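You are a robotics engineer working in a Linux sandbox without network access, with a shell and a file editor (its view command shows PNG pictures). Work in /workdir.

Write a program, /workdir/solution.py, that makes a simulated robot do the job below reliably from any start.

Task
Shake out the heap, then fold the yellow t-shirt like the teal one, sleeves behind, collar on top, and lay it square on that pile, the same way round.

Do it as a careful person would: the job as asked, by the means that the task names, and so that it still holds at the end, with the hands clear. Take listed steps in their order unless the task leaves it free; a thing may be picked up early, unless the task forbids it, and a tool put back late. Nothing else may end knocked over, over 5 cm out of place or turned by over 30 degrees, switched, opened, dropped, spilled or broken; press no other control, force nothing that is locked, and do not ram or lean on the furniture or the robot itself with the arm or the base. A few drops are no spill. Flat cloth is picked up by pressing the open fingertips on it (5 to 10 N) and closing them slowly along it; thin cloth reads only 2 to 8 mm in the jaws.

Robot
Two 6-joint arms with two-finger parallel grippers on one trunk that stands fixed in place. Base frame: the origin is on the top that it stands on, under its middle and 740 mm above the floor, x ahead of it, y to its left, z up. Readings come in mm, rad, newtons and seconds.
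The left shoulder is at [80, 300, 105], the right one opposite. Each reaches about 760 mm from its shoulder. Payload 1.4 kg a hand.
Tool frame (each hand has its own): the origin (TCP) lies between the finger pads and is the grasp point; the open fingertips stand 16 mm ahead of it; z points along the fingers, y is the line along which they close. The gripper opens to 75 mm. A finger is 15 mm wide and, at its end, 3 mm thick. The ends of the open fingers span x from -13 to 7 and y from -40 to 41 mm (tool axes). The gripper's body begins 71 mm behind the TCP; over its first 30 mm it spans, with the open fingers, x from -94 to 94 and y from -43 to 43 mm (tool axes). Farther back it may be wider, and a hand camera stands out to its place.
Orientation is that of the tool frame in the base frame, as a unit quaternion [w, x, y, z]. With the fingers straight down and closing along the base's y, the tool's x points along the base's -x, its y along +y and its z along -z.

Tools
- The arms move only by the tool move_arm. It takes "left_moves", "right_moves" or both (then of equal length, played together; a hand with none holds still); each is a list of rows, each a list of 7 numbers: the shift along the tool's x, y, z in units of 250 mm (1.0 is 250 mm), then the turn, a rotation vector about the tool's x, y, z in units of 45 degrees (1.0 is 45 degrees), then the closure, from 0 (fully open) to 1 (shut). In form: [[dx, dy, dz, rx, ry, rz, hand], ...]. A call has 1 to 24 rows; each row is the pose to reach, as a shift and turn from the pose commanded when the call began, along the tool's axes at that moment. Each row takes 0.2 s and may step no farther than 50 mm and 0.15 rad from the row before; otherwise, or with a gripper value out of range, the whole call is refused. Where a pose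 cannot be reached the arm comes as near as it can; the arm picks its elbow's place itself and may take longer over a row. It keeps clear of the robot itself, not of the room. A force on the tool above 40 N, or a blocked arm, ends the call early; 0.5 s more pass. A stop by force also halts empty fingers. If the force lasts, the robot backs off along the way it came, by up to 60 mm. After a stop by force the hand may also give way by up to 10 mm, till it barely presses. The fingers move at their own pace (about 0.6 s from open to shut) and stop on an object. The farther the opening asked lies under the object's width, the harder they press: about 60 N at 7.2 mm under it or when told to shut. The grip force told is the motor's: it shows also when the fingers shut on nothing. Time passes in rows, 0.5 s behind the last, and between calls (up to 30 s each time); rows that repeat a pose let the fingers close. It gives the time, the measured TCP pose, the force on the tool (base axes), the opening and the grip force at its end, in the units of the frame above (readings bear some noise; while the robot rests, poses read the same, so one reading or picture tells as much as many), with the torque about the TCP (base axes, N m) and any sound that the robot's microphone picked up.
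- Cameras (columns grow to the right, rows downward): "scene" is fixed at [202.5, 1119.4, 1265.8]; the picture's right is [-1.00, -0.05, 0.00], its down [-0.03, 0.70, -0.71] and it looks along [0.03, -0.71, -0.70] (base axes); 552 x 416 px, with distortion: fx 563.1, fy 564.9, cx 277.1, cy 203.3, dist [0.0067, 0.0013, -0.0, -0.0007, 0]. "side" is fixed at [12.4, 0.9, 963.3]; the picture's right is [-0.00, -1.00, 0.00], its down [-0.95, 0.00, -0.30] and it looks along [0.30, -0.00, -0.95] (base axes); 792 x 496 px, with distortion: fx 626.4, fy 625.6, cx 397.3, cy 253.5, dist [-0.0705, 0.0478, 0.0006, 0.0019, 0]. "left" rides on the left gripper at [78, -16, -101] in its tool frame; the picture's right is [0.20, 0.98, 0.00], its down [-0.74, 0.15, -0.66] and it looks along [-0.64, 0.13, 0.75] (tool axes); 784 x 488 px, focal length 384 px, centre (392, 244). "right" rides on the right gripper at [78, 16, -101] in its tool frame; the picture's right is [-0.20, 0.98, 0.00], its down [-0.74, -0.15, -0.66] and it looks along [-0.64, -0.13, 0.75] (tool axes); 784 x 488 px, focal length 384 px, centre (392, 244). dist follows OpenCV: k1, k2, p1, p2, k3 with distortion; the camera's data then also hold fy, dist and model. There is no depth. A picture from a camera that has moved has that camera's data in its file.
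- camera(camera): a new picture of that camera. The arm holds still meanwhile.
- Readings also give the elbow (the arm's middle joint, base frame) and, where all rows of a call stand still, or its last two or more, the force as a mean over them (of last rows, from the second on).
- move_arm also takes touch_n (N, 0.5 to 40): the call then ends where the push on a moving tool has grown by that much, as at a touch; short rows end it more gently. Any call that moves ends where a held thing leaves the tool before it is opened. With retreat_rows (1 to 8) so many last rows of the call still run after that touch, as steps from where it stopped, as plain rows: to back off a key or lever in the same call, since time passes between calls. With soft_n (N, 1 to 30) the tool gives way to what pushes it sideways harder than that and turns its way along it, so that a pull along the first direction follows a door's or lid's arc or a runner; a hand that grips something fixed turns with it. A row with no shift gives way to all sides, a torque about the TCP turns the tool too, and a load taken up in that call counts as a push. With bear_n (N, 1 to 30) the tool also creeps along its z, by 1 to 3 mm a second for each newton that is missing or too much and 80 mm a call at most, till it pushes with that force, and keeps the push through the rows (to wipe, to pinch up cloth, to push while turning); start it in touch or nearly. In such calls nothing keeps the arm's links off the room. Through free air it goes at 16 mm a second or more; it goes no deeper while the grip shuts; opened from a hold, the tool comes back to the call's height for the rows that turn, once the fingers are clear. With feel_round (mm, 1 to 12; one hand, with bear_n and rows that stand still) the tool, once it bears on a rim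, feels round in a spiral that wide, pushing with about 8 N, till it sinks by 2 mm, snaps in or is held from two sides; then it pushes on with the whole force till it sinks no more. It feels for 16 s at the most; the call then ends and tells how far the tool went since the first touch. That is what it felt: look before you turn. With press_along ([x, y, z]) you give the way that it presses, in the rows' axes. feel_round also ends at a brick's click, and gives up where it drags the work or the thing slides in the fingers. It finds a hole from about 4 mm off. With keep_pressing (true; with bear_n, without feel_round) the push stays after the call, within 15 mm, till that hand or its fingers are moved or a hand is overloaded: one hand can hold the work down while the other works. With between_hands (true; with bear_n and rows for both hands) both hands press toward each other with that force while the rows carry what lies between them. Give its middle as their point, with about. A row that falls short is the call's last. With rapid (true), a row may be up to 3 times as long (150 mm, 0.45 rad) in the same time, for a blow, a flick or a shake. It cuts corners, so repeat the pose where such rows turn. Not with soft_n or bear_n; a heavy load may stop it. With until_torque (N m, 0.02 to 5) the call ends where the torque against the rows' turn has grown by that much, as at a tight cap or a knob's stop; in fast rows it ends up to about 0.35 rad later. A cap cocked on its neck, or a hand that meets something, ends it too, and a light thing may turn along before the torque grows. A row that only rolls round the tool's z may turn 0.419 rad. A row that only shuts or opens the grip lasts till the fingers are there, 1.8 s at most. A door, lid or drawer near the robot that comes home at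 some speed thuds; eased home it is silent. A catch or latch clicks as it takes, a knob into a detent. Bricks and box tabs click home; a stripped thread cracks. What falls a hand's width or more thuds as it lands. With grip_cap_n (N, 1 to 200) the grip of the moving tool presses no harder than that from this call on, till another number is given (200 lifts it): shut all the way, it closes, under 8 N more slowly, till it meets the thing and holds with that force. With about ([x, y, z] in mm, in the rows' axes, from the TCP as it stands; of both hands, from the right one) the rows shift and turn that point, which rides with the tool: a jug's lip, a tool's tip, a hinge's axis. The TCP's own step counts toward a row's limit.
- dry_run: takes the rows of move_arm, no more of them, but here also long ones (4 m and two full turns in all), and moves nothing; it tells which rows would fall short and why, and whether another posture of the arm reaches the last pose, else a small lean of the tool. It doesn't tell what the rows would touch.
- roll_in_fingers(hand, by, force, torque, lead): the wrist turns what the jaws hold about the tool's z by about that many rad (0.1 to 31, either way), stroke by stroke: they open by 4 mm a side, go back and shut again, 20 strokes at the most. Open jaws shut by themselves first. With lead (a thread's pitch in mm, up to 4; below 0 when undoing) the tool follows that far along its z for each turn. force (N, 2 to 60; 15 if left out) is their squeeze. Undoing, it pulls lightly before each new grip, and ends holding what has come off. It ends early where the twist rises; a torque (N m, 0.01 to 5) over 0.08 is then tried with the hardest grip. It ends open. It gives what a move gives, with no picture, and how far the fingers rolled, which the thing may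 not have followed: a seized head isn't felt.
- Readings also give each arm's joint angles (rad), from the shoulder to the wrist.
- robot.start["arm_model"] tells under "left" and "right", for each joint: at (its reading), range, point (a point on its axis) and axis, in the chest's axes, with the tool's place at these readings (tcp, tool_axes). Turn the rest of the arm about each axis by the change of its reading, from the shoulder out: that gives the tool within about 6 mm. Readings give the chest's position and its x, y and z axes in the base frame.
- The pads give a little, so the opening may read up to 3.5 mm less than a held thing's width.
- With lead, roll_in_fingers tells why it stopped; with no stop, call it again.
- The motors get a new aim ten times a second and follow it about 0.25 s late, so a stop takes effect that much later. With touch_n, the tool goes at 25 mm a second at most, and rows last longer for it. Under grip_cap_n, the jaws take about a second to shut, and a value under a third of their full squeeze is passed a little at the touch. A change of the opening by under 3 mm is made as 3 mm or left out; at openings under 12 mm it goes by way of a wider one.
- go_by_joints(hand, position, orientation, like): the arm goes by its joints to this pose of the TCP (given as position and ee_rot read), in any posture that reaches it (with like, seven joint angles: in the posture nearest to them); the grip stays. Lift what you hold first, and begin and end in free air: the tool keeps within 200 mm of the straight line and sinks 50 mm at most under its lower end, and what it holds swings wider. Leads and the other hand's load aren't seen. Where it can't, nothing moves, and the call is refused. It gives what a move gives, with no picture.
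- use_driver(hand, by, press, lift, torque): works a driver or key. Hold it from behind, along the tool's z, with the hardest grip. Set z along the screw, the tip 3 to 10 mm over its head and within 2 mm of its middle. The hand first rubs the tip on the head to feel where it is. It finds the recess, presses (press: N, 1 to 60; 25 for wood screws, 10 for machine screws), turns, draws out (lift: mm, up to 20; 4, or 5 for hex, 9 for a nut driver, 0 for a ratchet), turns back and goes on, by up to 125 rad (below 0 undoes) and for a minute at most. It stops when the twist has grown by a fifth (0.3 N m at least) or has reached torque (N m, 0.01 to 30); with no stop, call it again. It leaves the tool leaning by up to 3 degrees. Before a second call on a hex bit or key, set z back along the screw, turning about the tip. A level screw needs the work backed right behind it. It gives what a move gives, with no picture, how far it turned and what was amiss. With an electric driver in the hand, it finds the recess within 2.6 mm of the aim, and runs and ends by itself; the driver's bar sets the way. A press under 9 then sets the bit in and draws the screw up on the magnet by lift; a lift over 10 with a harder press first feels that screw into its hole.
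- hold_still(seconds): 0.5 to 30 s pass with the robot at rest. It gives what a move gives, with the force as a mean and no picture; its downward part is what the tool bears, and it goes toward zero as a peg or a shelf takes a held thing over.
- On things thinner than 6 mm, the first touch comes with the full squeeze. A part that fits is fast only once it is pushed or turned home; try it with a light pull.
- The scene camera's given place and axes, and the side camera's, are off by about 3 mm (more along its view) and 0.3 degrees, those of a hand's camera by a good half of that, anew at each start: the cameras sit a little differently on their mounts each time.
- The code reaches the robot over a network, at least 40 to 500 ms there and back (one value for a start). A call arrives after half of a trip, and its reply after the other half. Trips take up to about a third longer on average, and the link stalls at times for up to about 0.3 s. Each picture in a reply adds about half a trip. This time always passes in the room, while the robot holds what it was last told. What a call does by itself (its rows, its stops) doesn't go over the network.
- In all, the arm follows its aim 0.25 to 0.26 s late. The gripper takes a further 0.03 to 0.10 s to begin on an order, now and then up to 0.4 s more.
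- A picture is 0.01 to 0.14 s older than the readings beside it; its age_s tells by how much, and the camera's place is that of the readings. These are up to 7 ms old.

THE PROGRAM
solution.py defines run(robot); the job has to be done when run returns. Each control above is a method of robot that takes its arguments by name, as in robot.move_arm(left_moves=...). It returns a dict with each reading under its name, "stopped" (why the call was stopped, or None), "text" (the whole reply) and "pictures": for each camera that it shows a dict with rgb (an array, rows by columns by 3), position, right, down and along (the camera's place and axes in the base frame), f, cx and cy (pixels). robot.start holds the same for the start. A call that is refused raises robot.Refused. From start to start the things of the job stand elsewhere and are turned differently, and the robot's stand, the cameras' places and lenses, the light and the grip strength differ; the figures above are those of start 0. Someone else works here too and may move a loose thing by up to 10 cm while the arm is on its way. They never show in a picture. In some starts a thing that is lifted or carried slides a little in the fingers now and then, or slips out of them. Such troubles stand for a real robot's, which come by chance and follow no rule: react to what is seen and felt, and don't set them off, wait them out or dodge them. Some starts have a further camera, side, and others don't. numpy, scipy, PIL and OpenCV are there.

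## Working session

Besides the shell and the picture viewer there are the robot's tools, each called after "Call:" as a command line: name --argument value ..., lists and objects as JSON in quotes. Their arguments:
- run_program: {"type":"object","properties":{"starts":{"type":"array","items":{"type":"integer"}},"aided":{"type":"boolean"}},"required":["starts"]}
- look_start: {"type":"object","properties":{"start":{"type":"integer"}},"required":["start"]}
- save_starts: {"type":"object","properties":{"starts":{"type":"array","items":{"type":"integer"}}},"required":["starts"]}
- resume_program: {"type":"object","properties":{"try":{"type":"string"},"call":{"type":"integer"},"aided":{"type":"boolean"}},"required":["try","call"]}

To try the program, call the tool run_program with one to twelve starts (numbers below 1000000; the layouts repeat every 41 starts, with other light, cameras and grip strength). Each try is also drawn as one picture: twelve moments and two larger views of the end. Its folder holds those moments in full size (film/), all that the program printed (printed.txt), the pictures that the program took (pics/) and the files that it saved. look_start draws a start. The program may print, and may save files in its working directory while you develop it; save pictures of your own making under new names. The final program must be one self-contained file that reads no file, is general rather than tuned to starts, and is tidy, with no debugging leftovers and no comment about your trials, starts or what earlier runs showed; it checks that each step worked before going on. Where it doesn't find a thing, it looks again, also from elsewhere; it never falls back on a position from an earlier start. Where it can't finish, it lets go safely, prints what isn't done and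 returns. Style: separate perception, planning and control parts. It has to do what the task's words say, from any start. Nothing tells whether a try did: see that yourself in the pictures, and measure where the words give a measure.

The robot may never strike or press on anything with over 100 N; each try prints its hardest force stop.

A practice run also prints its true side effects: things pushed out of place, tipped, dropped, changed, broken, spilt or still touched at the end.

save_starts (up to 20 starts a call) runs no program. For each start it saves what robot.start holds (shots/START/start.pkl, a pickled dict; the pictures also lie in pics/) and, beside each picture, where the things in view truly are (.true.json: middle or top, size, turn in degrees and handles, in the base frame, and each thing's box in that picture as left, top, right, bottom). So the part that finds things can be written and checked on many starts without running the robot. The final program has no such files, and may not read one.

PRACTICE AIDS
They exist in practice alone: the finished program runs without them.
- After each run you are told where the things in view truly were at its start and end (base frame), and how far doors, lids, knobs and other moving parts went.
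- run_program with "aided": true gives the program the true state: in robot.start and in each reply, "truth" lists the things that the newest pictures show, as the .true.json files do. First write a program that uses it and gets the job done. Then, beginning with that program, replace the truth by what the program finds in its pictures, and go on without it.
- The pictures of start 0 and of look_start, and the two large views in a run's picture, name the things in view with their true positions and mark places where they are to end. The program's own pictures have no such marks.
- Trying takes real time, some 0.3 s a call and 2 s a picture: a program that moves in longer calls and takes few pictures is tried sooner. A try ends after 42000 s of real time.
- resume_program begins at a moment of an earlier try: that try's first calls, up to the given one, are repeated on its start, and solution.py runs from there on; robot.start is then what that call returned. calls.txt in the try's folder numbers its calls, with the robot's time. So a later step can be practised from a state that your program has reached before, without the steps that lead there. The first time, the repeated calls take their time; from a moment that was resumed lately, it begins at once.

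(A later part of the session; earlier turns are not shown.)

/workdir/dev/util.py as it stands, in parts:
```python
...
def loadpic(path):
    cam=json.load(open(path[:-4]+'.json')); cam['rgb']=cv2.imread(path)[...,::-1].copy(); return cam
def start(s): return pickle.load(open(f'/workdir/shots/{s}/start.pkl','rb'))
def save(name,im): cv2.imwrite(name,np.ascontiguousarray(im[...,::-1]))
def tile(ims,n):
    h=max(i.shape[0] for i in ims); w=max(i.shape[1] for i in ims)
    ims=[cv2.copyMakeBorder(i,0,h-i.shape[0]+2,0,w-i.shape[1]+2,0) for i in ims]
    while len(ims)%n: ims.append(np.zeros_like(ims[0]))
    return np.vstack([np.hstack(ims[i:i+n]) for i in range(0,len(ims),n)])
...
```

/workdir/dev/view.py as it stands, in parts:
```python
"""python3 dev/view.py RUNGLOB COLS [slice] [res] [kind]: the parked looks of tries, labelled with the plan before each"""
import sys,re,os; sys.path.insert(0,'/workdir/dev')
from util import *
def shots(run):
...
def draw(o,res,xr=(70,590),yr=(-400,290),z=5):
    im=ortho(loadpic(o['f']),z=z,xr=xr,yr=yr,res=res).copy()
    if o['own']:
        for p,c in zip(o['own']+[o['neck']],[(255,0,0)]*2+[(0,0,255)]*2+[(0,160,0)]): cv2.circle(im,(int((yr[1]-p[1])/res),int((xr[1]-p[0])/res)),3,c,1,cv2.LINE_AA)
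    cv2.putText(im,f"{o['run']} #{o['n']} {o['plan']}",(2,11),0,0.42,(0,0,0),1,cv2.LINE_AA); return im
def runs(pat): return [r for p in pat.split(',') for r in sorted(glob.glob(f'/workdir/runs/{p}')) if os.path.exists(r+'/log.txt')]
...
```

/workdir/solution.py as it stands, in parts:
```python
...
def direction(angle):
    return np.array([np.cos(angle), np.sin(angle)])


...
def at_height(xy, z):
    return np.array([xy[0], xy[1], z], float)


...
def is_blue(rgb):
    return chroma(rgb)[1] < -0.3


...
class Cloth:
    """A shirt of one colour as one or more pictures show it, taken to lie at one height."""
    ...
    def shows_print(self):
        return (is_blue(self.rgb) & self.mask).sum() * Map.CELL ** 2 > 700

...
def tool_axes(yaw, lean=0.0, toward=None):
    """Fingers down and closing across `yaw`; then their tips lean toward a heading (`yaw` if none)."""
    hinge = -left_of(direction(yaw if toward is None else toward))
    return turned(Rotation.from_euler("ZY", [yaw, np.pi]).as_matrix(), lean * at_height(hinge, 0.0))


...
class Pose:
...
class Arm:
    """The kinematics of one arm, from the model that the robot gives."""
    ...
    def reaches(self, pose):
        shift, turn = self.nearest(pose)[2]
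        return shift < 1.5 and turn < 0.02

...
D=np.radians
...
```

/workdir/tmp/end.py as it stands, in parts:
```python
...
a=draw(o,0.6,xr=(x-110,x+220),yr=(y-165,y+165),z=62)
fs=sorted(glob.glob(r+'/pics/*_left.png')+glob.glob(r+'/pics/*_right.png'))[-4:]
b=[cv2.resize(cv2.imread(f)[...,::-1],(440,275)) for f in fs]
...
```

Call:
run_program --starts '[101,102,103,104,105,106,107,108,109,110,111,112]' --aided true

```text
start 101: the program ran to its end; ended at 216 s after 83 calls; force stops 0; side effects: none; picture: runs/047_start101/film.png
truly, at the start (base frame, mm): yellow t-shirt middle [333.0, -121.0, 32.0], its own corners (two of the hem, then the upper outer ends) [[254.0, -125.0, 1.0], [326.0, -116.0, 1.0], [382.0, -219.0, 1.0], [278.0, -44.0, 1.0]], the middle of its top edge [417.0, -143.0, 5.0], 20% lying open; folded red t-shirt middle [218.0, 528.0, 10.0], turned 109.0 degrees; folded teal t-shirt middle [216.0, 532.0, 31.0], turned 112.0 degrees
truly, at the end (base frame, mm): yellow t-shirt middle [456.0, 8.0, 14.0], its own corners (two of the hem, then the upper outer ends) [[545.0, -9.0, 25.0], [481.0, 58.0, 63.0], [476.0, 44.0, 12.0], [510.0, -39.0, 8.0]], the middle of its top edge [551.0, 16.0, -33.0], 28% lying open; folded teal t-shirt middle [216.0, 532.0, 31.0], turned 112.0 degrees; folded red t-shirt middle [218.0, 528.0, 10.0], turned 109.0 degrees; linen press plug middle [-172.0, 600.0, 220.0], turned -90.0 degrees; iron cord middle [-226.0, 650.0, 176.0]

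start 102: the program ran to its end; ended at 148 s after 65 calls; force stops 1, the hardest at 40 N; side effects: none; picture: runs/047_start102/film.png
truly, at the start (base frame, mm): yellow t-shirt middle [333.0, -121.0, 32.0], its own corners (two of the hem, then the upper outer ends) [[254.0, -125.0, 1.0], [326.0, -116.0, 1.0], [382.0, -219.0, 1.0], [278.0, -44.0, 1.0]], the middle of its top edge [417.0, -143.0, 5.0], 20% lying open; folded red t-shirt middle [247.0, 498.0, 10.0], turned 67.0 degrees; folded teal t-shirt middle [245.0, 505.0, 31.0], turned 70.0 degrees
truly, at the end (base frame, mm): yellow t-shirt middle [367.0, -9.0, 3.0], its own corners (two of the hem, then the upper outer ends) [[141.0, -155.0, 13.0], [146.0, 149.0, 12.0], [462.0, 181.0, 27.0], [484.0, -190.0, 23.0]], the middle of its top edge [547.0, -12.0, -25.0], 93% lying open; folded teal t-shirt middle [245.0, 505.0, 31.0], turned 70.0 degrees; folded red t-shirt middle [247.0, 498.0, 10.0], turned 67.0 degrees; linen press cord middle [-246.0, 508.0, 134.0]

start 103: the program ran to its end; ended at 212 s after 95 calls; force stops 2, the hardest at 42 N; side effects: none; picture: runs/047_start103/film.png
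truly, at the start (base frame, mm): yellow t-shirt middle [327.0, -239.0, 32.0], its own corners (two of the hem, then the upper outer ends) [[406.0, -235.0, 1.0], [334.0, -244.0, 1.0], [278.0, -141.0, 1.0], [382.0, -316.0, 1.0]], the middle of its top edge [243.0, -217.0, 5.0], 21% lying open; folded teal t-shirt middle [287.0, 423.0, 31.0], turned 71.0 degrees; folded red t-shirt middle [289.0, 417.0, 10.0], turned 69.0 degrees
truly, at the end (base frame, mm): yellow t-shirt middle [357.0, -2.0, 8.0], its own corners (two of the hem, then the upper outer ends) [[150.0, -52.0, 12.0], [152.0, 32.0, 15.0], [450.0, 68.0, 11.0], [473.0, -25.0, 18.0]], the middle of its top edge [551.0, -1.0, -20.0], 62% lying open; folded teal t-shirt middle [287.0, 423.0, 31.0], turned 71.0 degrees; folded red t-shirt middle [289.0, 417.0, 10.0], turned 69.0 degrees

start 104: the program ran to its end; ended at 227 s after 99 calls; force stops 3, the hardest at 58 N; side effects: none; picture: runs/047_start104/film.png
truly, at the start (base frame, mm): yellow t-shirt middle [327.0, -239.0, 32.0], its own corners (two of the hem, then the upper outer ends) [[406.0, -235.0, 1.0], [334.0, -244.0, 1.0], [278.0, -141.0, 1.0], [382.0, -316.0, 1.0]], the middle of its top edge [243.0, -217.0, 5.0], 21% lying open; folded teal t-shirt middle [337.0, 322.0, 31.0], turned 117.0 degrees; folded red t-shirt middle [340.0, 322.0, 10.0], turned 114.0 degrees
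truly, at the end (base frame, mm): yellow t-shirt middle [432.0, 10.0, 12.0], its own corners (two of the hem, then the upper outer ends) [[511.0, -63.0, 37.0], [487.0, 123.0, 10.0], [483.0, 30.0, 10.0], [487.0, -4.0, 22.0]], the middle of its top edge [547.0, 19.0, -26.0], 34% lying open; folded teal t-shirt middle [337.0, 322.0, 31.0], turned 117.0 degrees; folded red t-shirt middle [340.0, 322.0, 10.0], turned 114.0 degrees

start 105: the program ran to its end; ended at 163 s after 73 calls; force stops 1, the hardest at 48 N; side effects: none; picture: runs/047_start105/film.png
truly, at the start (base frame, mm): yellow t-shirt middle [327.0, -139.0, 32.0], its own corners (two of the hem, then the upper outer ends) [[406.0, -135.0, 1.0], [334.0, -144.0, 1.0], [278.0, -41.0, 1.0], [382.0, -216.0, 1.0]], the middle of its top edge [243.0, -117.0, 5.0], 21% lying open; folded red t-shirt middle [246.0, 563.0, 10.0], turned 68.0 degrees; folded teal t-shirt middle [244.0, 570.0, 31.0], turned 70.0 degrees
truly, at the end (base frame, mm): yellow t-shirt middle [444.0, -3.0, 6.0], its own corners (two of the hem, then the upper outer ends) [[494.0, -144.0, 28.0], [477.0, 135.0, 31.0], [483.0, 152.0, 17.0], [480.0, -178.0, 19.0]], the middle of its top edge [550.0, 1.0, -20.0], 50% lying open; folded teal t-shirt middle [244.0, 570.0, 31.0], turned 70.0 degrees; folded red t-shirt middle [246.0, 563.0, 10.0], turned 68.0 degrees

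start 106: the program ran to its end; ended at 214 s after 84 calls; force stops 0; side effects: none; picture: runs/047_start106/film.png
truly, at the start (base frame, mm): yellow t-shirt middle [333.0, -221.0, 32.0], its own corners (two of the hem, then the upper outer ends) [[254.0, -225.0, 1.0], [326.0, -216.0, 1.0], [382.0, -319.0, 1.0], [278.0, -144.0, 1.0]], the middle of its top edge [417.0, -243.0, 5.0], 20% lying open; folded teal t-shirt middle [284.0, 406.0, 31.0], turned 65.0 degrees; folded red t-shirt middle [286.0, 397.0, 10.0], turned 62.0 degrees
truly, at the end (base frame, mm): yellow t-shirt middle [428.0, 12.0, 13.0], its own corners (two of the hem, then the upper outer ends) [[509.0, -77.0, 22.0], [527.0, 116.0, 6.0], [459.0, 76.0, 21.0], [451.0, 9.0, 13.0]], the middle of its top edge [544.0, 10.0, -9.0], 34% lying open; folded teal t-shirt middle [284.0, 406.0, 31.0], turned 65.0 degrees; folded red t-shirt middle [286.0, 397.0, 10.0], turned 62.0 degrees

start 107: the program ran to its end; ended at 201 s after 86 calls; force stops 0; side effects: none; picture: runs/047_start107/film.png
truly, at the start (base frame, mm): yellow t-shirt middle [333.0, -221.0, 32.0], its own corners (two of the hem, then the upper outer ends) [[254.0, -225.0, 1.0], [326.0, -216.0, 1.0], [382.0, -319.0, 1.0], [278.0, -144.0, 1.0]], the middle of its top edge [417.0, -243.0, 5.0], 20% lying open; folded teal t-shirt middle [260.0, 313.0, 31.0], turned 97.0 degrees; folded red t-shirt middle [260.0, 306.0, 10.0], turned 94.0 degrees
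truly, at the end (base frame, mm): yellow t-shirt middle [369.0, 8.0, 7.0], its own corners (two of the hem, then the upper outer ends) [[145.0, 8.0, 15.0], [168.0, 87.0, 7.0], [447.0, -13.0, 20.0], [487.0, -42.0, 11.0]], the middle of its top edge [552.0, -18.0, -25.0], 54% lying open; folded teal t-shirt middle [261.0, 314.0, 31.0], turned 96.0 degrees; folded red t-shirt middle [260.0, 306.0, 10.0], turned 94.0 degrees; linen press plug middle [-172.0, 500.0, 220.0], turned -90.0 degrees; iron cord middle [-226.0, 550.0, 176.0]

start 108: the program ran to its end; ended at 180 s after 73 calls; force stops 0; side effects: none; picture: runs/047_start108/film.png
truly, at the start (base frame, mm): yellow t-shirt middle [333.0, -221.0, 32.0], its own corners (two of the hem, then the upper outer ends) [[254.0, -225.0, 1.0], [326.0, -216.0, 1.0], [382.0, -319.0, 1.0], [278.0, -144.0, 1.0]], the middle of its top edge [417.0, -243.0, 5.0], 20% lying open; folded teal t-shirt middle [335.0, 362.0, 31.0], turned 101.0 degrees; folded red t-shirt middle [336.0, 353.0, 10.0], turned 99.0 degrees
truly, at the end (base frame, mm): yellow t-shirt middle [421.0, -9.0, 9.0], its own corners (two of the hem, then the upper outer ends) [[507.0, -136.0, 15.0], [502.0, 63.0, 21.0], [474.0, 62.0, 10.0], [468.0, -221.0, 7.0]], the middle of its top edge [544.0, 21.0, -5.0], 45% lying open; folded teal t-shirt middle [335.0, 362.0, 31.0], turned 101.0 degrees; folded red t-shirt middle [336.0, 353.0, 10.0], turned 99.0 degrees

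start 109: the program ran to its end; ended at 188 s after 82 calls; force stops 0; side effects: none; picture: runs/047_start109/film.png
truly, at the start (base frame, mm): yellow t-shirt middle [333.0, -221.0, 32.0], its own corners (two of the hem, then the upper outer ends) [[254.0, -225.0, 1.0], [326.0, -216.0, 1.0], [382.0, -319.0, 1.0], [278.0, -144.0, 1.0]], the middle of its top edge [417.0, -243.0, 5.0], 20% lying open; folded teal t-shirt middle [333.0, 407.0, 31.0], turned 116.0 degrees; folded red t-shirt middle [337.0, 407.0, 10.0], turned 113.0 degrees
truly, at the end (base frame, mm): yellow t-shirt middle [345.0, 1.0, 7.0], its own corners (two of the hem, then the upper outer ends) [[139.0, 11.0, 17.0], [136.0, 104.0, 22.0], [424.0, 17.0, 5.0], [442.0, -147.0, 19.0]], the middle of its top edge [545.0, -16.0, -4.0], 65% lying open; folded teal t-shirt middle [333.0, 407.0, 31.0], turned 116.0 degrees; folded red t-shirt middle [337.0, 407.0, 10.0], turned 113.0 degrees

start 110: the program ran to its end; ended at 205 s after 87 calls; force stops 0; side effects: none; picture: runs/047_start110/film.png
truly, at the start (base frame, mm): yellow t-shirt middle [327.0, -239.0, 32.0], its own corners (two of the hem, then the upper outer ends) [[406.0, -235.0, 1.0], [334.0, -244.0, 1.0], [278.0, -141.0, 1.0], [382.0, -316.0, 1.0]], the middle of its top edge [243.0, -217.0, 5.0], 21% lying open; folded teal t-shirt middle [349.0, 468.0, 31.0], turned 105.0 degrees; folded red t-shirt middle [350.0, 459.0, 10.0], turned 102.0 degrees
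truly, at the end (base frame, mm): yellow t-shirt middle [366.0, 14.0, 8.0], its own corners (two of the hem, then the upper outer ends) [[130.0, -37.0, 16.0], [255.0, 48.0, 2.0], [476.0, 42.0, 13.0], [482.0, -14.0, 15.0]], the middle of its top edge [550.0, 5.0, -16.0], 56% lying open; folded teal t-shirt middle [349.0, 468.0, 31.0], turned 105.0 degrees; folded red t-shirt middle [350.0, 459.0, 10.0], turned 102.0 degrees

start 111: the program ran to its end; ended at 233 s after 89 calls; force stops 0; side effects: none; picture: runs/047_start111/film.png
truly, at the start (base frame, mm): yellow t-shirt middle [333.0, -121.0, 32.0], its own corners (two of the hem, then the upper outer ends) [[254.0, -125.0, 1.0], [326.0, -116.0, 1.0], [382.0, -219.0, 1.0], [278.0, -44.0, 1.0]], the middle of its top edge [417.0, -143.0, 5.0], 20% lying open; folded teal t-shirt middle [224.0, 482.0, 31.0], turned 103.0 degrees; folded red t-shirt middle [225.0, 472.0, 10.0], turned 100.0 degrees
truly, at the end (base frame, mm): yellow t-shirt middle [299.0, -32.0, 6.0], its own corners (two of the hem, then the upper outer ends) [[164.0, 185.0, 11.0], [388.0, 13.0, 11.0], [176.0, -276.0, 21.0], [502.0, 77.0, 10.0]], the middle of its top edge [404.0, -167.0, 2.0], 66% lying open; folded teal t-shirt middle [224.0, 482.0, 31.0], turned 103.0 degrees; folded red t-shirt middle [225.0, 472.0, 10.0], turned 100.0 degrees

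start 112: the program ran to its end; ended at 194 s after 85 calls; force stops 0; side effects: none; picture: runs/047_start112/film.png
truly, at the start (base frame, mm): yellow t-shirt middle [327.0, -239.0, 32.0], its own corners (two of the hem, then the upper outer ends) [[406.0, -235.0, 1.0], [334.0, -244.0, 1.0], [278.0, -141.0, 1.0], [382.0, -316.0, 1.0]], the middle of its top edge [243.0, -217.0, 5.0], 21% lying open; folded teal t-shirt middle [324.0, 399.0, 31.0], turned 73.0 degrees; folded red t-shirt middle [326.0, 395.0, 10.0], turned 70.0 degrees
truly, at the end (base frame, mm): yellow t-shirt middle [363.0, -8.0, 7.0], its own corners (two of the hem, then the upper outer ends) [[150.0, -128.0, 8.0], [150.0, 3.0, 14.0], [443.0, 99.0, 20.0], [487.0, -23.0, 19.0]], the middle of its top edge [545.0, 7.0, -27.0], 63% lying open; folded teal t-shirt middle [324.0, 399.0, 31.0], turned 73.0 degrees; folded red t-shirt middle [326.0, 395.0, 10.0], turned 70.0 degrees
```

```bash
cd /workdir && python3 dev/view.py "047*" 6 "0,6" 2.4 f; for r in runs/047_*; do echo "== $r $(grep -E '^PLAN' $r/log.txt | awk '{printf "%s%s ", $2, ($3=="False"?"!":"")}')"; grep -E "pinch False|follow False|force|short|Error|GiveUp" $r/log.txt | cut -c1-260 | head -4; done
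```

```text
== runs/047_start101 drag ends ends hem sleeve corner sleeve corner half 
== runs/047_start102 drag ends ends hem side! side! half 
#42 t=108.6 real 3 move_arm n=18 | l [490, 179, 76] gap 40.7/0 F [0, -1, 1] | r [168, 139, 74] gap 40.3/0 F [-1, -3, -2]  right hand out of reach, approached as far as the arm can: row 18 (row 18: the arm would meet the other arm; short by 4.0 mm and 0.017 rad
#48 t=120.2 real 3 move_arm n=18 | l [167, -146, 78] gap 40.7/0 F [0, 2, 0] | r [491, -211, 73] gap 40.3/0 F [-2, 0, 0]  left hand out of reach, approached as far as the arm can: row 18 (row 18: the arm would meet the other arm; short by 14.0 mm and 0.035 rad)
#57 t=135.7 real 5 move_arm n=13 | l [147, 148, 22] gap 46.4/0 F [1, 1, -1] | r [164, -162, 26] gap 46.4/0 F [1, -1, 3] stopped in row 6 (right hand): the force on the tool passed its limit at 40 N (the readings are from after the stop); the commanded pose is 
pinch False [46.4, 46.4]
== runs/047_start103 drag ends ends hem hem corner sleeve corner sleeve half 
#38 t=89.4 real 7 move_arm n=13 | l [496, 147, 20] gap 41.2/0 F [-1, 1, 0] | r [496, -144, 24] gap 29.9/0 F [-4, -2, 0] stopped in row 7 (left hand): the force on the tool passed its limit at 42 N (the readings are from after the stop); the commanded pose is n
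pinch False [41.2, 29.9]
#87 t=198.9 real 12 move_arm n=13 | l [184, 81, 23] gap 30.4/0 F [-1, 1, -1] | r [156, -98, 23] gap 29.6/1 F [0, -1, 1] stopped in row 7 (left hand): the force on the tool passed its limit at 40 N (the readings are from after the stop); the commanded pose is n
pinch False [30.4, 29.6]
== runs/047_start104 drag ends ends hem hem hem sleeve corner sleeve corner half 
#37 t=90.8 real 6 move_arm n=13 | l [486, 133, 20] gap 41.2/0 F [-7, 4, -2] | r [506, -165, 23] gap 40.3/0 F [2, 0, 0] stopped in row 6 (right hand): the force on the tool passed its limit at 58 N (the readings are from after the stop); the commanded pose is n
pinch False [41.2, 40.3]
#46 t=106.5 real 5 move_arm n=13 | l [485, 132, 21] gap 41.2/0 F [-5, 2, -1] | r [502, -165, 22] gap 42.3/0 F [-2, 0, 0] stopped in row 6 (right hand): the force on the tool passed its limit at 48 N (the readings are from after the stop); the commanded pose is
pinch False [41.2, 42.3]
== runs/047_start105 drag ends ends hem hem side! side! half 
#36 t=83.7 real 6 move_arm n=13 | l [480, 116, 23] gap 41.9/0 F [-2, 1, -1] | r [478, -177, 20] gap 40.5/0 F [-2, -1, 0] stopped in row 6 (left hand): the force on the tool passed its limit at 48 N (the readings are from after the stop); the commanded pose is 
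pinch False [41.9, 40.5]
#52 t=122.2 real 3 move_arm n=18 | l [503, 180, 77] gap 40.9/0 F [-4, 2, -1] | r [172, 138, 78] gap 40.6/0 F [-1, -3, 0]  right hand out of reach, approached as far as the arm can: row 18 (row 18: the arm would meet the other arm; short by 13.0 mm and 0.035 ra
#58 t=133.5 real 3 move_arm n=18 | l [170, -142, 75] gap 40.9/0 F [-1, 4, -1] | r [481, -201, 73] gap 40.6/0 F [-5, -2, -1]  left hand out of reach, approached as far as the arm can: row 18 (row 18: the arm would meet the other arm; short by 6.0 mm and 0.017 r
== runs/047_start106 drag ends ends hem corner sleeve corner sleeve half 
== runs/047_start107 drag ends ends hem sleeve corner sleeve corner half 
#78 t=187.4 real 5 move_arm n=13 | l [142, 179, 25] gap 45.0/0 F [1, 1, 1] | r [156, -32, 15] gap 45.4/0 F [0, -1, 2]  left hand out of reach, approached as far as the arm can: row 5 (row 5: the arm would meet the robot's body; short by 8.0 mm and 0.0 rad)
pinch False [45.0, 45.4]
== runs/047_start108 drag ends ends hem side side half 
pinch False [0.0, 2.3]
== runs/047_start109 drag ends ends hem corner sleeve corner sleeve half! 
#76 t=178.2 real 2 move_arm n=12 | l [137, 200, 89] gap 46.8/0 F [0, -1, 1] | r [120, -47, 87] gap 44.4/0 F [1, 0, 1]  left hand out of reach, approached as far as the arm can: row 12 (row 12: the arm would meet the robot's body; short by 14.0 mm and 0.0 rad)
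== runs/047_start110 drag ends ends hem sleeve corner sleeve corner half 
follow False [0.6]
follow False [0.0, 2.6]
== runs/047_start111 drag ends ends ends drag ends ends ends 
#42 t=108.9 real 15 move_arm n=7 | l [194, 193, 30] gap 16.8/0 F [0, -2, 0] | r [194, -266, 27] gap 17.4/0 F [2, 0, 1]  right hand out of reach, approached as far as the arm can: row 4 (row 4: the arm would meet the robot's body; short by 5.0 mm and 0.0 rad)
    raise GiveUp("the shirt doesn't come to lie flat")
<run_path>.GiveUp: the shirt doesn't come to lie flat
== runs/047_start112 drag ends ends hem corner sleeve corner sleeve half 
pinch False [3.2, 0.0]
```

View /workdir/tmp/a.png

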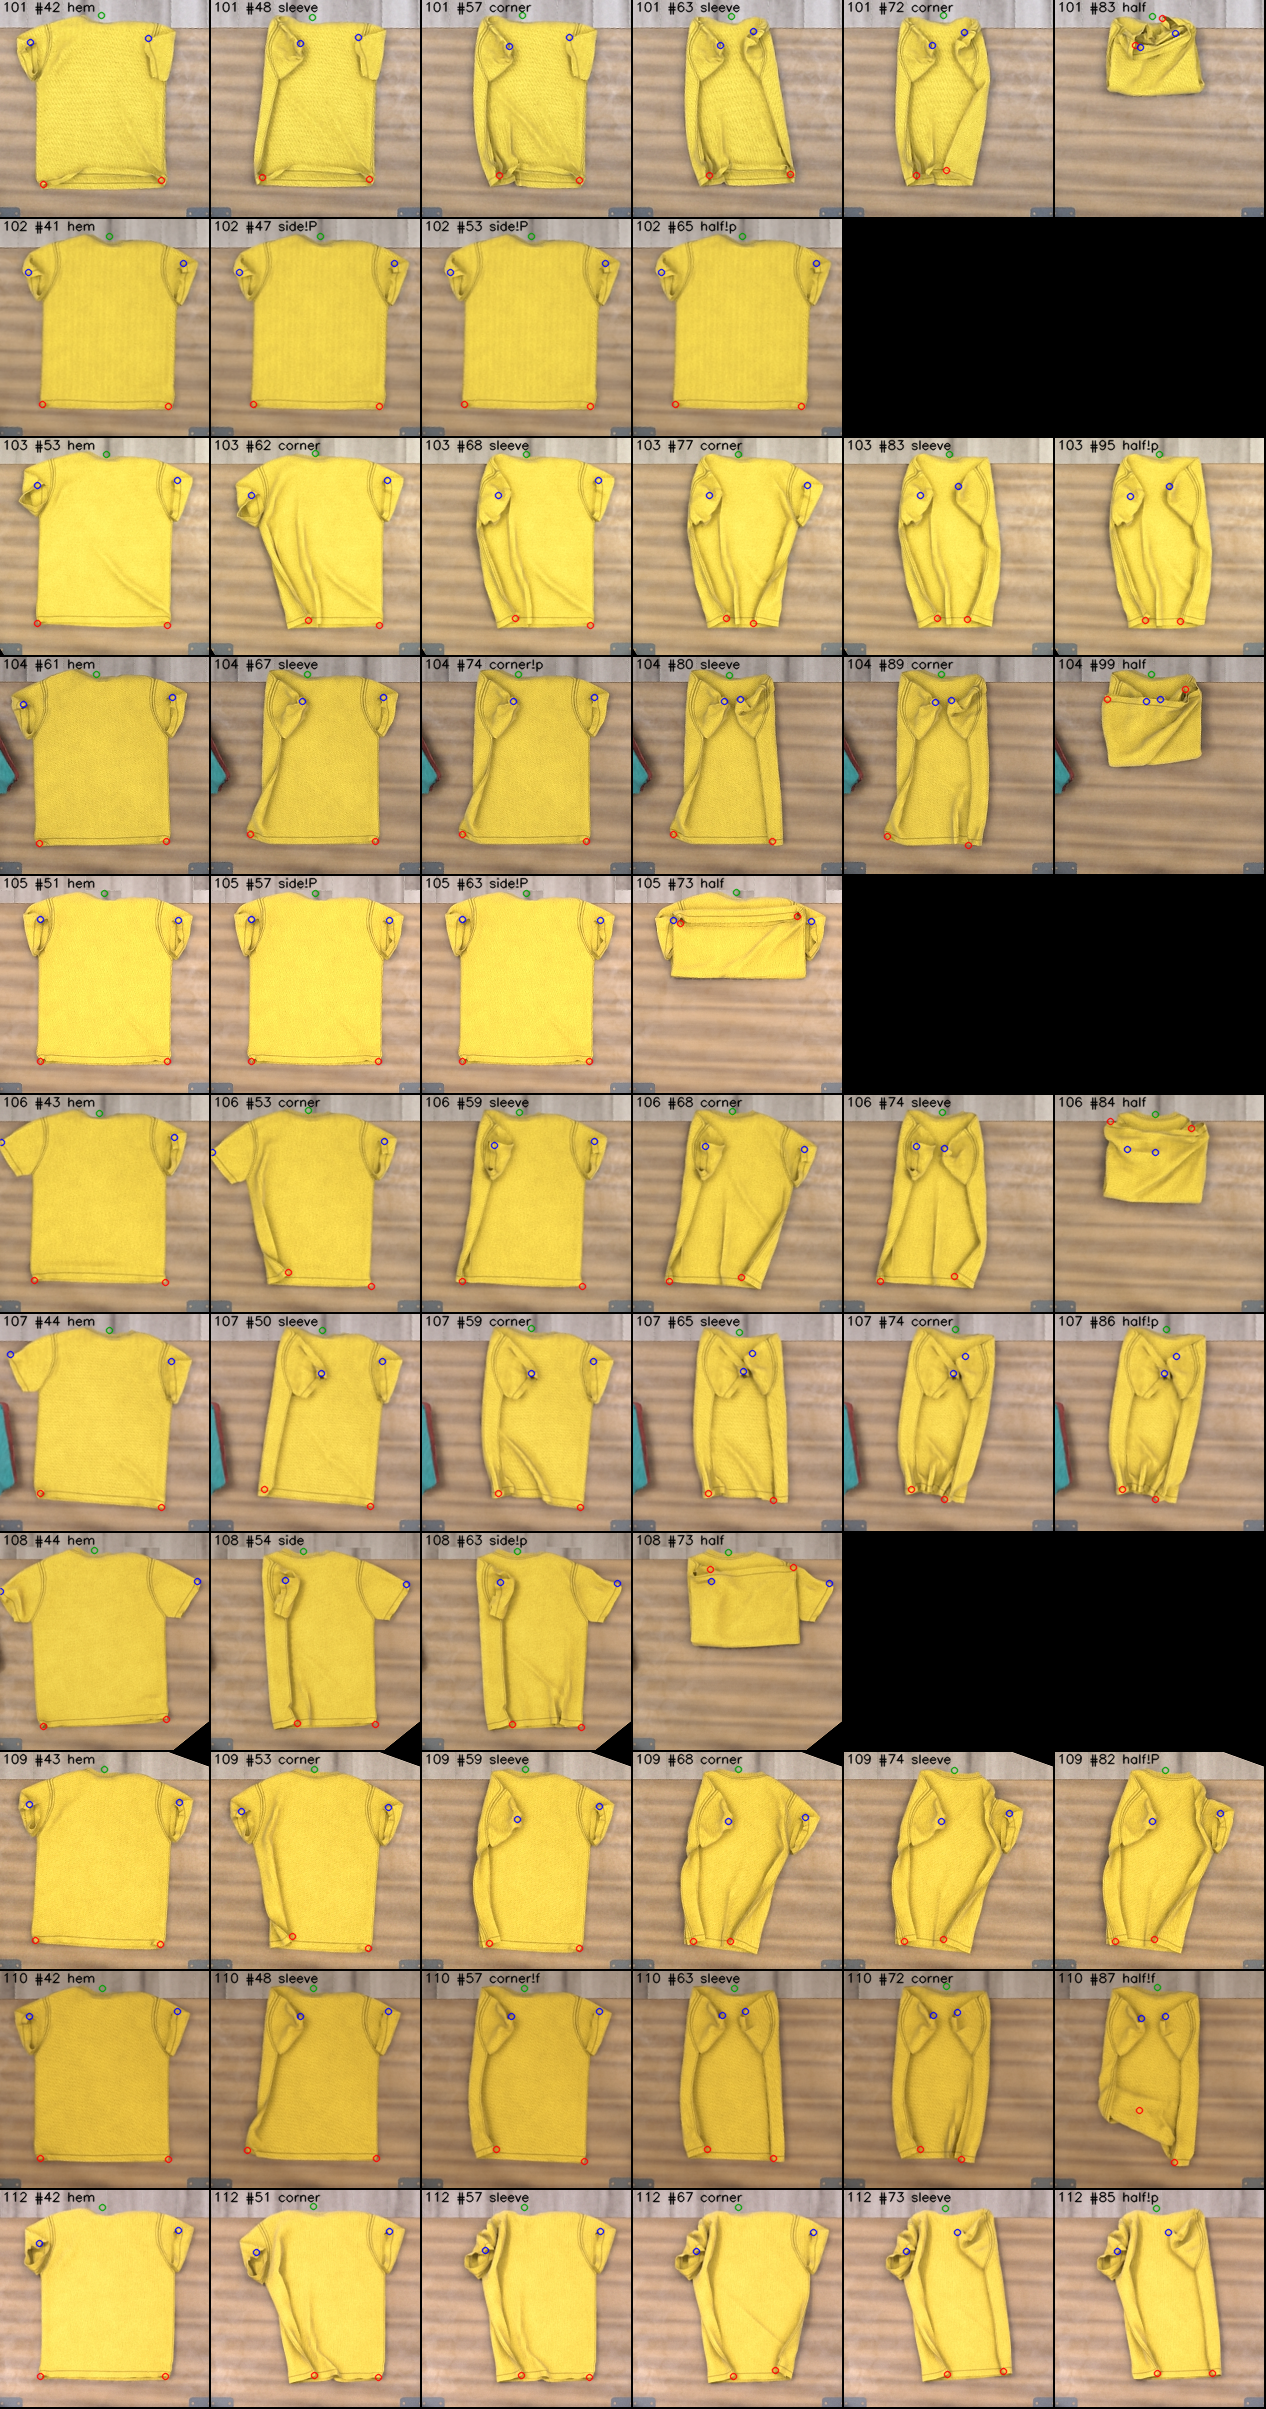

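```bash
cd /workdir && cat > tmp/reach.py <<'EOF'
import sys,pickle; sys.path.insert(0,'/workdir'); import os; os.chdir('/workdir/tmp')
from solution import *
for n in (19,3,25):
  st=pickle.load(open(f'/workdir/shots/{n}/start.pkl','rb'))
  if n==19:
    m=st['arm_model']['right']
    for k in ('at','range','point','axis'): print(k,np.round(m[k],2).tolist())
    print(m['tcp'])
  for el in (0.62,0.5,0.4,0.3,0.15):
    Arm.STRAIGHTEST_ELBOW=el
    a=Arm(st['arm_model']['right'],np.array(st['chest position']))
    out=[]
    for lean in (-8,0,5,10,15):
        r=400
        while a.reaches(Pose(at_height(a.foot+r*direction(D(78)),12),tool_axes(0,D(lean),D(90)))): r+=2
        out.append(r)
    print(n,el,out,a.foot)
EOF
python3 tmp/reach.py; grep -A12 "PLAN side" runs/047_start108/log.txt | cut -c1-190 | grep -v "cam " | head -30
```

```text
at [0.01, 0.44, 0.0, 1.29, 1.43, 1.56, 0.01]
range [[-2.58, 3.02], [-1.54, 2.06], [0.0, 0.0], [0.03, 3.05], [-1.54, 1.54], [0.03, 3.11], [-2.06, 2.06]]
point [[60.0, -300.0, -40.9], [80.0, -299.8, 0.0], [80.0, -299.8, 0.0], [193.1, -298.9, 238.6], [444.5, -296.9, 259.1], [483.0, -296.6, 184.5], [443.0, -296.6, 149.8]]
axis [[0.0, 0.0, 1.0], [-0.01, 1.0, 0.0], [0.0, 0.0, 0.0], [-0.01, 1.0, 0.0], [-0.01, 1.0, 0.0], [-1.0, -0.01, 0.01], [-0.01, 0.01, -1.0]]
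[397.1, -295.6, 19.4]
19 0.62 [462, 500, 520, 542, 562] [  60.1 -300.1]
19 0.5 [462, 506, 526, 546, 568] [  60.1 -300.1]
19 0.4 [462, 506, 528, 550, 570] [  60.1 -300.1]
19 0.3 [462, 506, 530, 552, 572] [  60.1 -300.1]
19 0.15 [462, 506, 530, 552, 572] [  60.1 -300.1]
3 0.62 [462, 500, 520, 542, 562] [  59.9 -300. ]
3 0.5 [462, 506, 526, 546, 568] [  59.9 -300. ]
3 0.4 [462, 506, 528, 550, 570] [  59.9 -300. ]
3 0.3 [462, 506, 530, 550, 572] [  59.9 -300. ]
3 0.15 [462, 506, 530, 550, 572] [  59.9 -300. ]
25 0.62 [462, 500, 520, 542, 562] [  60.  -299.9]
25 0.5 [462, 506, 526, 546, 568] [  60.  -299.9]
25 0.4 [462, 506, 528, 550, 570] [  60.  -299.9]
25 0.3 [462, 506, 530, 552, 572] [  60.  -299.9]
25 0.15 [462, 506, 530, 552, 572] [  60.  -299.9]
PLAN side True {'right': ([151.0, 154.0], 3, 10), 'left': ([477.0, 209.0], -32, 8)}
#46 t=120.0 real 19 move_arm n=13 | l [466, 199, 25] gap 2.3/38 F [-3, 2, -2] | r [150, 135, 22] gap 2.1/51 F [0, 0, 0] 
pinch True [2.1, 2.3]
#48 t=124.0 real 49 move_arm n=13 | l [468, 60, 37] gap 2.3/37 F [-5, 2, -2] | r [155, 60, 23] gap 1.8/51 F [2, 2, 0] 
follow True [1.8, 2.3]
#50 t=127.0 real 29 move_arm n=9 | l [470, 35, 101] gap 32.2/0 F [-1, 0, -2] | r [155, 1, 95] gap 29.6/0 F [-2, -2, -2] 
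#52 t=129.2 real 3 move_arm n=6 | l [475, 259, 126] gap 38.2/0 F [6, 0, 2] | r [199, -50, 130] gap 39.8/0 F [-2, -1, -2] 
#53 t=132.7 real 2 move_arm n=13 | l [192, 543, 230] gap 38.2/0 F [2, 0, 0] | r [193, -539, 225] gap 39.8/0 F [0, 0, -1] 
LOOK
--
PLAN side True {'left': ([162.0, -135.0], 1, 10), 'right': ([486.0, -172.0], 36, 8)}
#56 t=141.0 real 19 move_arm n=13 | l [159, -111, 19] gap 0.0/41 F [0, -1, -2] | r [473, -158, 29] gap 2.3/42 F [-5, -2, -1] 
#57 t=144.4 real 32 move_arm n=13 | l [161, -108, 17] gap 0.0/41 F [0, 0, 0] 
#58 t=147.8 real 34 move_arm n=13 | l [162, -104, 16] gap 0.0/26 F [1, 0, 0] 
pinch False [0.0, 2.3]
#59 t=149.2 real 14 move_arm n=3 | l [162, -102, 23] gap 45.2/0 F [0, 1, 1] | r [474, -157, 32] gap 44.7/0 F [-4, -1, -1] 
#60 t=150.5 real 10 move_arm n=3 | l [160, -95, 85] gap 45.2/0 F [0, 1, -1] | r [474, -157, 92] gap 44.7/0 F [-3, -1, -2] 
#61 t=152.7 real 1 move_arm n=5 | l [203, 51, 132] gap 39.3/0 F [0, -1, 0] | r [486, -218, 125] gap 41.6/0 F [3, 0, 1] 
#62 t=156.1 real 2 move_arm n=13 | l [196, 540, 229] gap 39.3/0 F [0, 0, 0] | r [194, -541, 231] gap 41.6/0 F [1, -1, 2] 
LOOK
profile [122.7, 8.5] 1 [(89, -142), (96, -149), (100, -156), (104, -232), (107, -175)]
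box mid [335.0, -16.0] up 0 L 426 W 260 over 81
```

```bash
cd /workdir && cat > tmp/hc.py <<'EOF'
import sys; sys.path.insert(0,'/workdir/dev')
from view import *
ims=[]
for r in runs(sys.argv[1]):
    fs=[f for f in sorted(glob.glob(r+'/pics/*_left.png')+glob.glob(r+'/pics/*_right.png')) if '/000' not in f]
    for f in eval('fs['+sys.argv[3]+']') if len(sys.argv)>3 else fs:
        im=cv2.imread(f)[...,::-1][40:440,130:700]; im=cv2.resize(im,None,fx=.5,fy=.5,interpolation=cv2.INTER_AREA).copy()
        cv2.putText(im,r.split('start')[-1]+' '+os.path.basename(f)[:-4],(2,11),0,0.42,(0,0,255),1,cv2.LINE_AA); ims.append(im)
save('/workdir/tmp/a.png',tile(ims,int(sys.argv[2])))
EOF
python3 tmp/hc.py "047_start108,047_start103,047_start106,047_start112" 6
```

```text
(no output)
```

View /workdir/tmp/a.png

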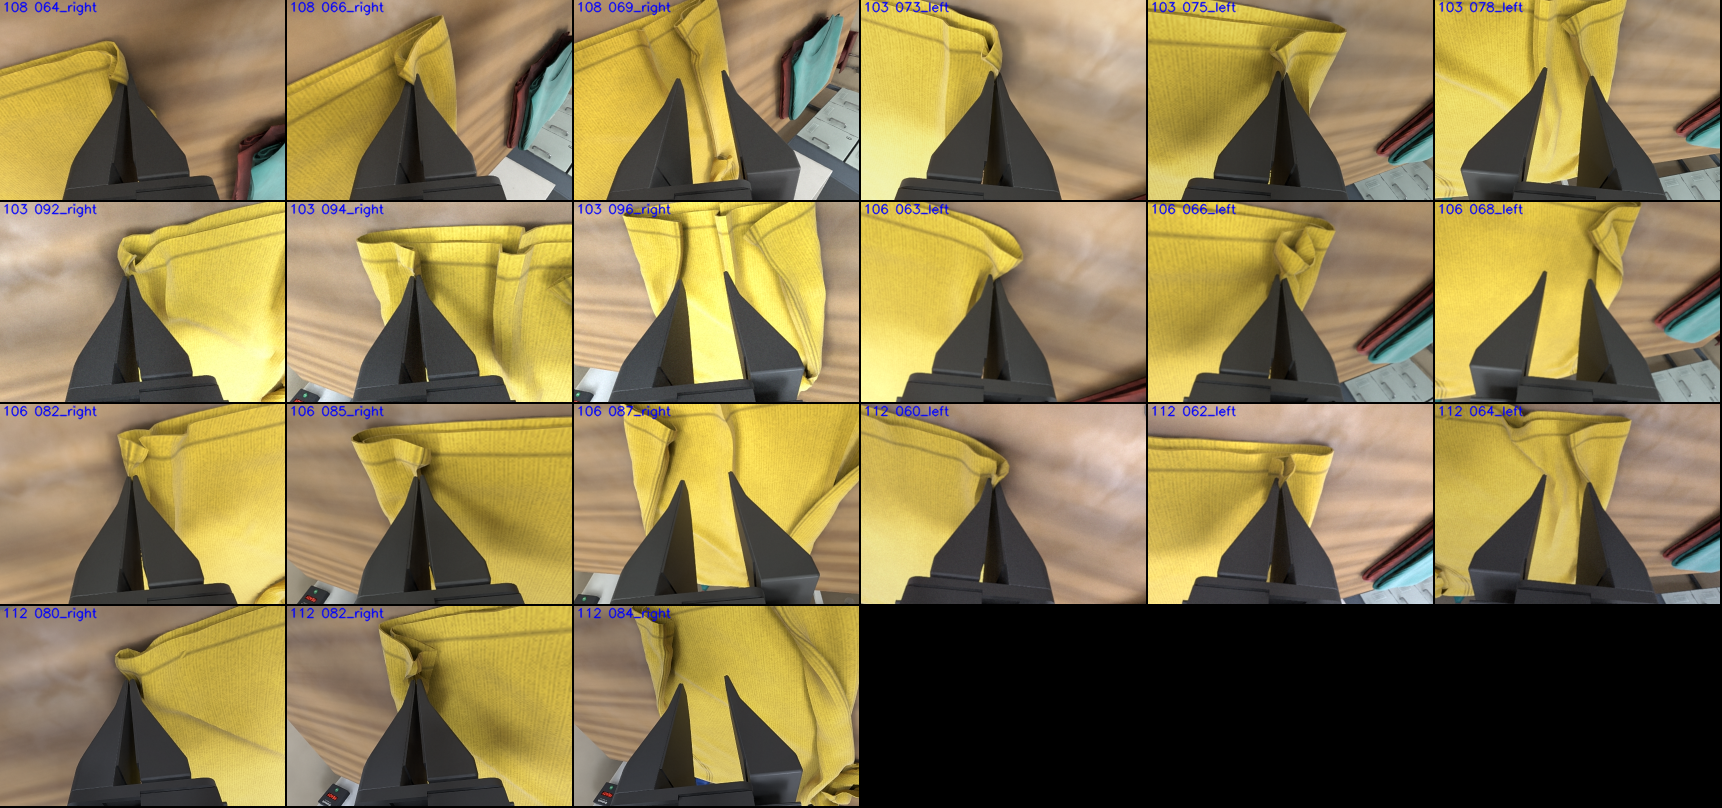

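```bash
cd /workdir && cat > tmp/end.py <<'EOF'
import sys; sys.path.insert(0,'/workdir/dev')
from view import *
ims=[]
for r in runs(sys.argv[1]):
    S=shots(r); k=[i for i,o in enumerate(S) if o['plan'].startswith('lift') and o['kind']=='LOOK']
    if not k: continue
    o=S[k[0]]; ims.append(draw(o,0.9,xr=(150,480),yr=(100,430),z=58))
    o=S[k[0]-1]; ims.append(draw(o,0.9,xr=(150,480),yr=(100,430),z=58))
save('/workdir/tmp/a.png',tile(ims,4))
EOF
python3 tmp/end.py "045*"; grep -A22 "PLAN lift" runs/045_start43/log.txt | cut -c1-200
```

```text
PLAN lift True {'left': ([402.0, 87.0], 84, 30), 'right': ([364.0, -72.0], 78, 30)}
#108 t=None cam side open=0.32 top=46.0 own=[[338, -33, 24], [381, 71, 17], [356, 30, 18], [352, 9, 5]] neck=[439, 4, 2]
#109 t=247.1 real 47 move_arm n=13 | l [377, 90, 32] gap 3.6/59 F [0, 1, 4] | r [331, -67, 22] gap 7.3/34 F [-1, 0, -2] 
pinch True [3.6, 7.3]
#110 t=249.9 real 69 move_arm n=11 | l [267, 109, 252] gap 3.6/59 F [-3, -1, -2] | r [241, -57, 251] gap 7.3/33 F [-2, 0, -3] 
follow True [3.6, 7.3]
#111 t=255.3 real 96 move_arm n=24 | l [287, 348, 144] gap 3.4/59 F [3, 1, 1] | r [308, 184, 148] gap 6.7/31 F [-1, -1, -1] 
#112 t=256.9 real 29 move_arm n=5 | l [248, 342, 82] gap 3.4/59 F [1, 1, 1] | r [270, 182, 79] gap 6.7/31 F [3, 4, 2] 
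follow True [3.4, 6.7]
#113 t=260.3 real 48 move_arm n=14 | l [169, 336, 148] gap 34.2/0 F [0, 0, -2] | r [188, 165, 156] gap 33.6/0 F [-2, -6, -3] 
#114 t=264.2 real 8 move_arm n=16 | l [309, 88, 182] gap 34.2/0 F [-2, 2, -2] | r [394, -394, 205] gap 33.6/0 F [4, -1, 3] 
#115 t=266.4 real 2 move_arm n=8 | l [218, -103, 198] gap 34.2/0 F [-2, 4, -2] | r [196, -544, 231] gap 33.6/0 F [1, -1, 1] 
#116 t=None cam side open=0.23 top=101.0 own=[[221, 226, 55], [260, 321, 43], [266, 279, 56], [246, 272, 68]] neck=[197, 263, 72]
#117 t=270.7 real 3 move_arm n=18 | l [282, 503, 227] gap 34.2/0 F [1, -1, 0] | r [195, -544, 230] gap 33.6/0 F [1, -1, 1] 
#118 t=271.9 real 1 move_arm n=3 | l [194, 544, 231] gap 34.2/0 F [1, 2, 1] | r [194, -543, 231] gap 33.6/0 F [1, -1, 1] 
#119 t=None cam side open=0.23 top=101.0 own=[[221, 226, 55], [260, 321, 43], [266, 279, 56], [246, 272, 68]] neck=[197, 263, 72]
LOOK
TRUE [('teal', [290.0, 259.0], 5), ('red', [298.0, 253.0], 4)]
RES False
#120 t=273.2 real 1 move_arm n=3 | l [190, 540, 232] gap 45.4/0 F [-1, -1, -2] | r [192, -541, 230] gap 44.8/0 F [0, -1, -1] 
#121 t=274.4 real 1 move_arm n=3 | l [190, 540, 303] gap 45.4/0 F [-1, -2, -2] | r [188, -538, 303] gap 44.8/0 F [-1, 2, -3] 
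STROKE push from (291, 261, 7) to (265, 378, 12) goal (241, 505, 7)
#122 t=278.1 real 3 move_arm n=15 | l [358, 245, 185] gap 66.4/0 F [0, 1, 1] 
```

View /workdir/tmp/a.png

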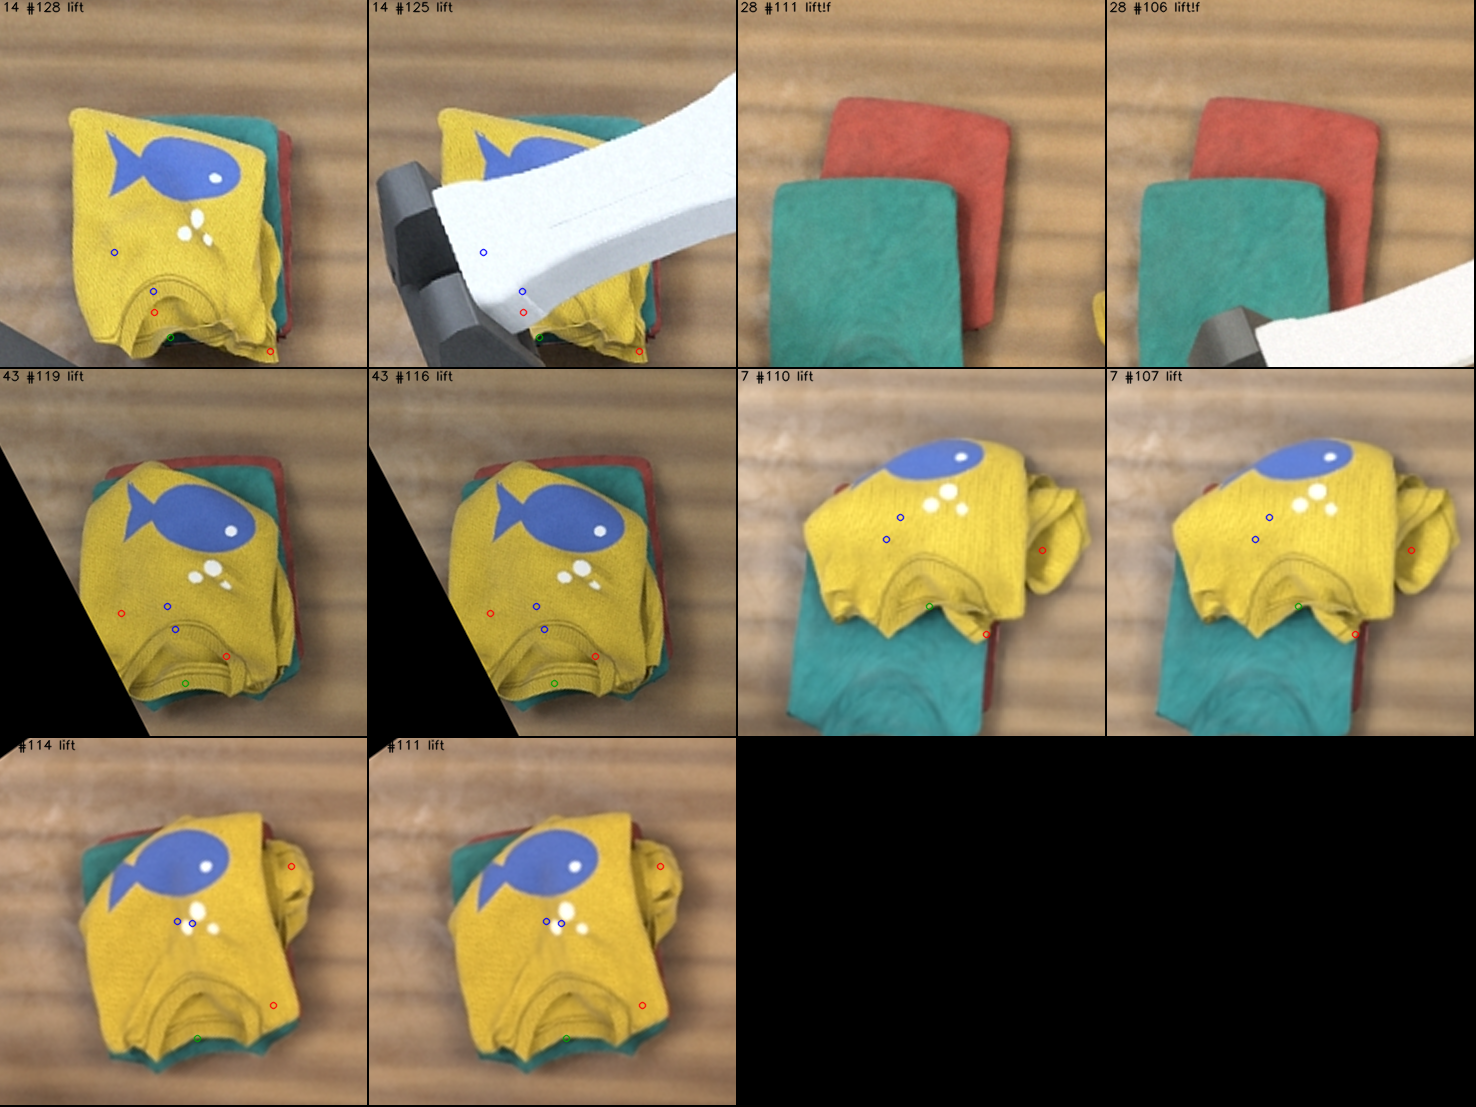

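```bash
cd /workdir && cat > tmp/t1.py <<'EOF'
import sys,os; sys.path.insert(0,'/workdir'); sys.path.insert(0,'/workdir/dev'); os.chdir('/workdir/tmp')
from view import shots,runs,loadpic
from solution import *
for r in runs('045*'):
    S=shots(r); k=[i for i,o in enumerate(S) if o['plan'].startswith('lift') and o['kind']=='LOOK']
    if not k: continue
    ps=[loadpic(S[k[0]-1]['f']),loadpic(S[k[0]]['f'])]
    for p in ps:
        for key in ('position','right','down','along'): p[key]=np.array(p[key])
    c=Cloth(ps,is_yellow,58.0); print(r[-8:],c.area,c.shows_print(),(is_blue(c.rgb)&c.mask).sum()*2.25)
EOF
python3 tmp/t1.py; grep -n "STRAYS\|RES" runs/045*/log.txt; sed -n '/_wrap(Cloth,.strays/p' dev/hook.py
```

```text
_start14 28109.25 False 0.0
_start28 30163.5 False 0.0
_start43 24651.0 False 0.0
5_start7 28707.75 False 0.0
5_start9 28365.75 False 0.0
runs/045_start14/log.txt:215:RES False
runs/045_start28/log.txt:186:RES False
runs/045_start43/log.txt:194:RES False
runs/045_start7/log.txt:186:RES False
runs/045_start9/log.txt:193:RES False
_wrap(Cloth,'strays_from',lambda s,o,p: (log('STRAYS',*map(float,o)),s.box(p.up)))
```

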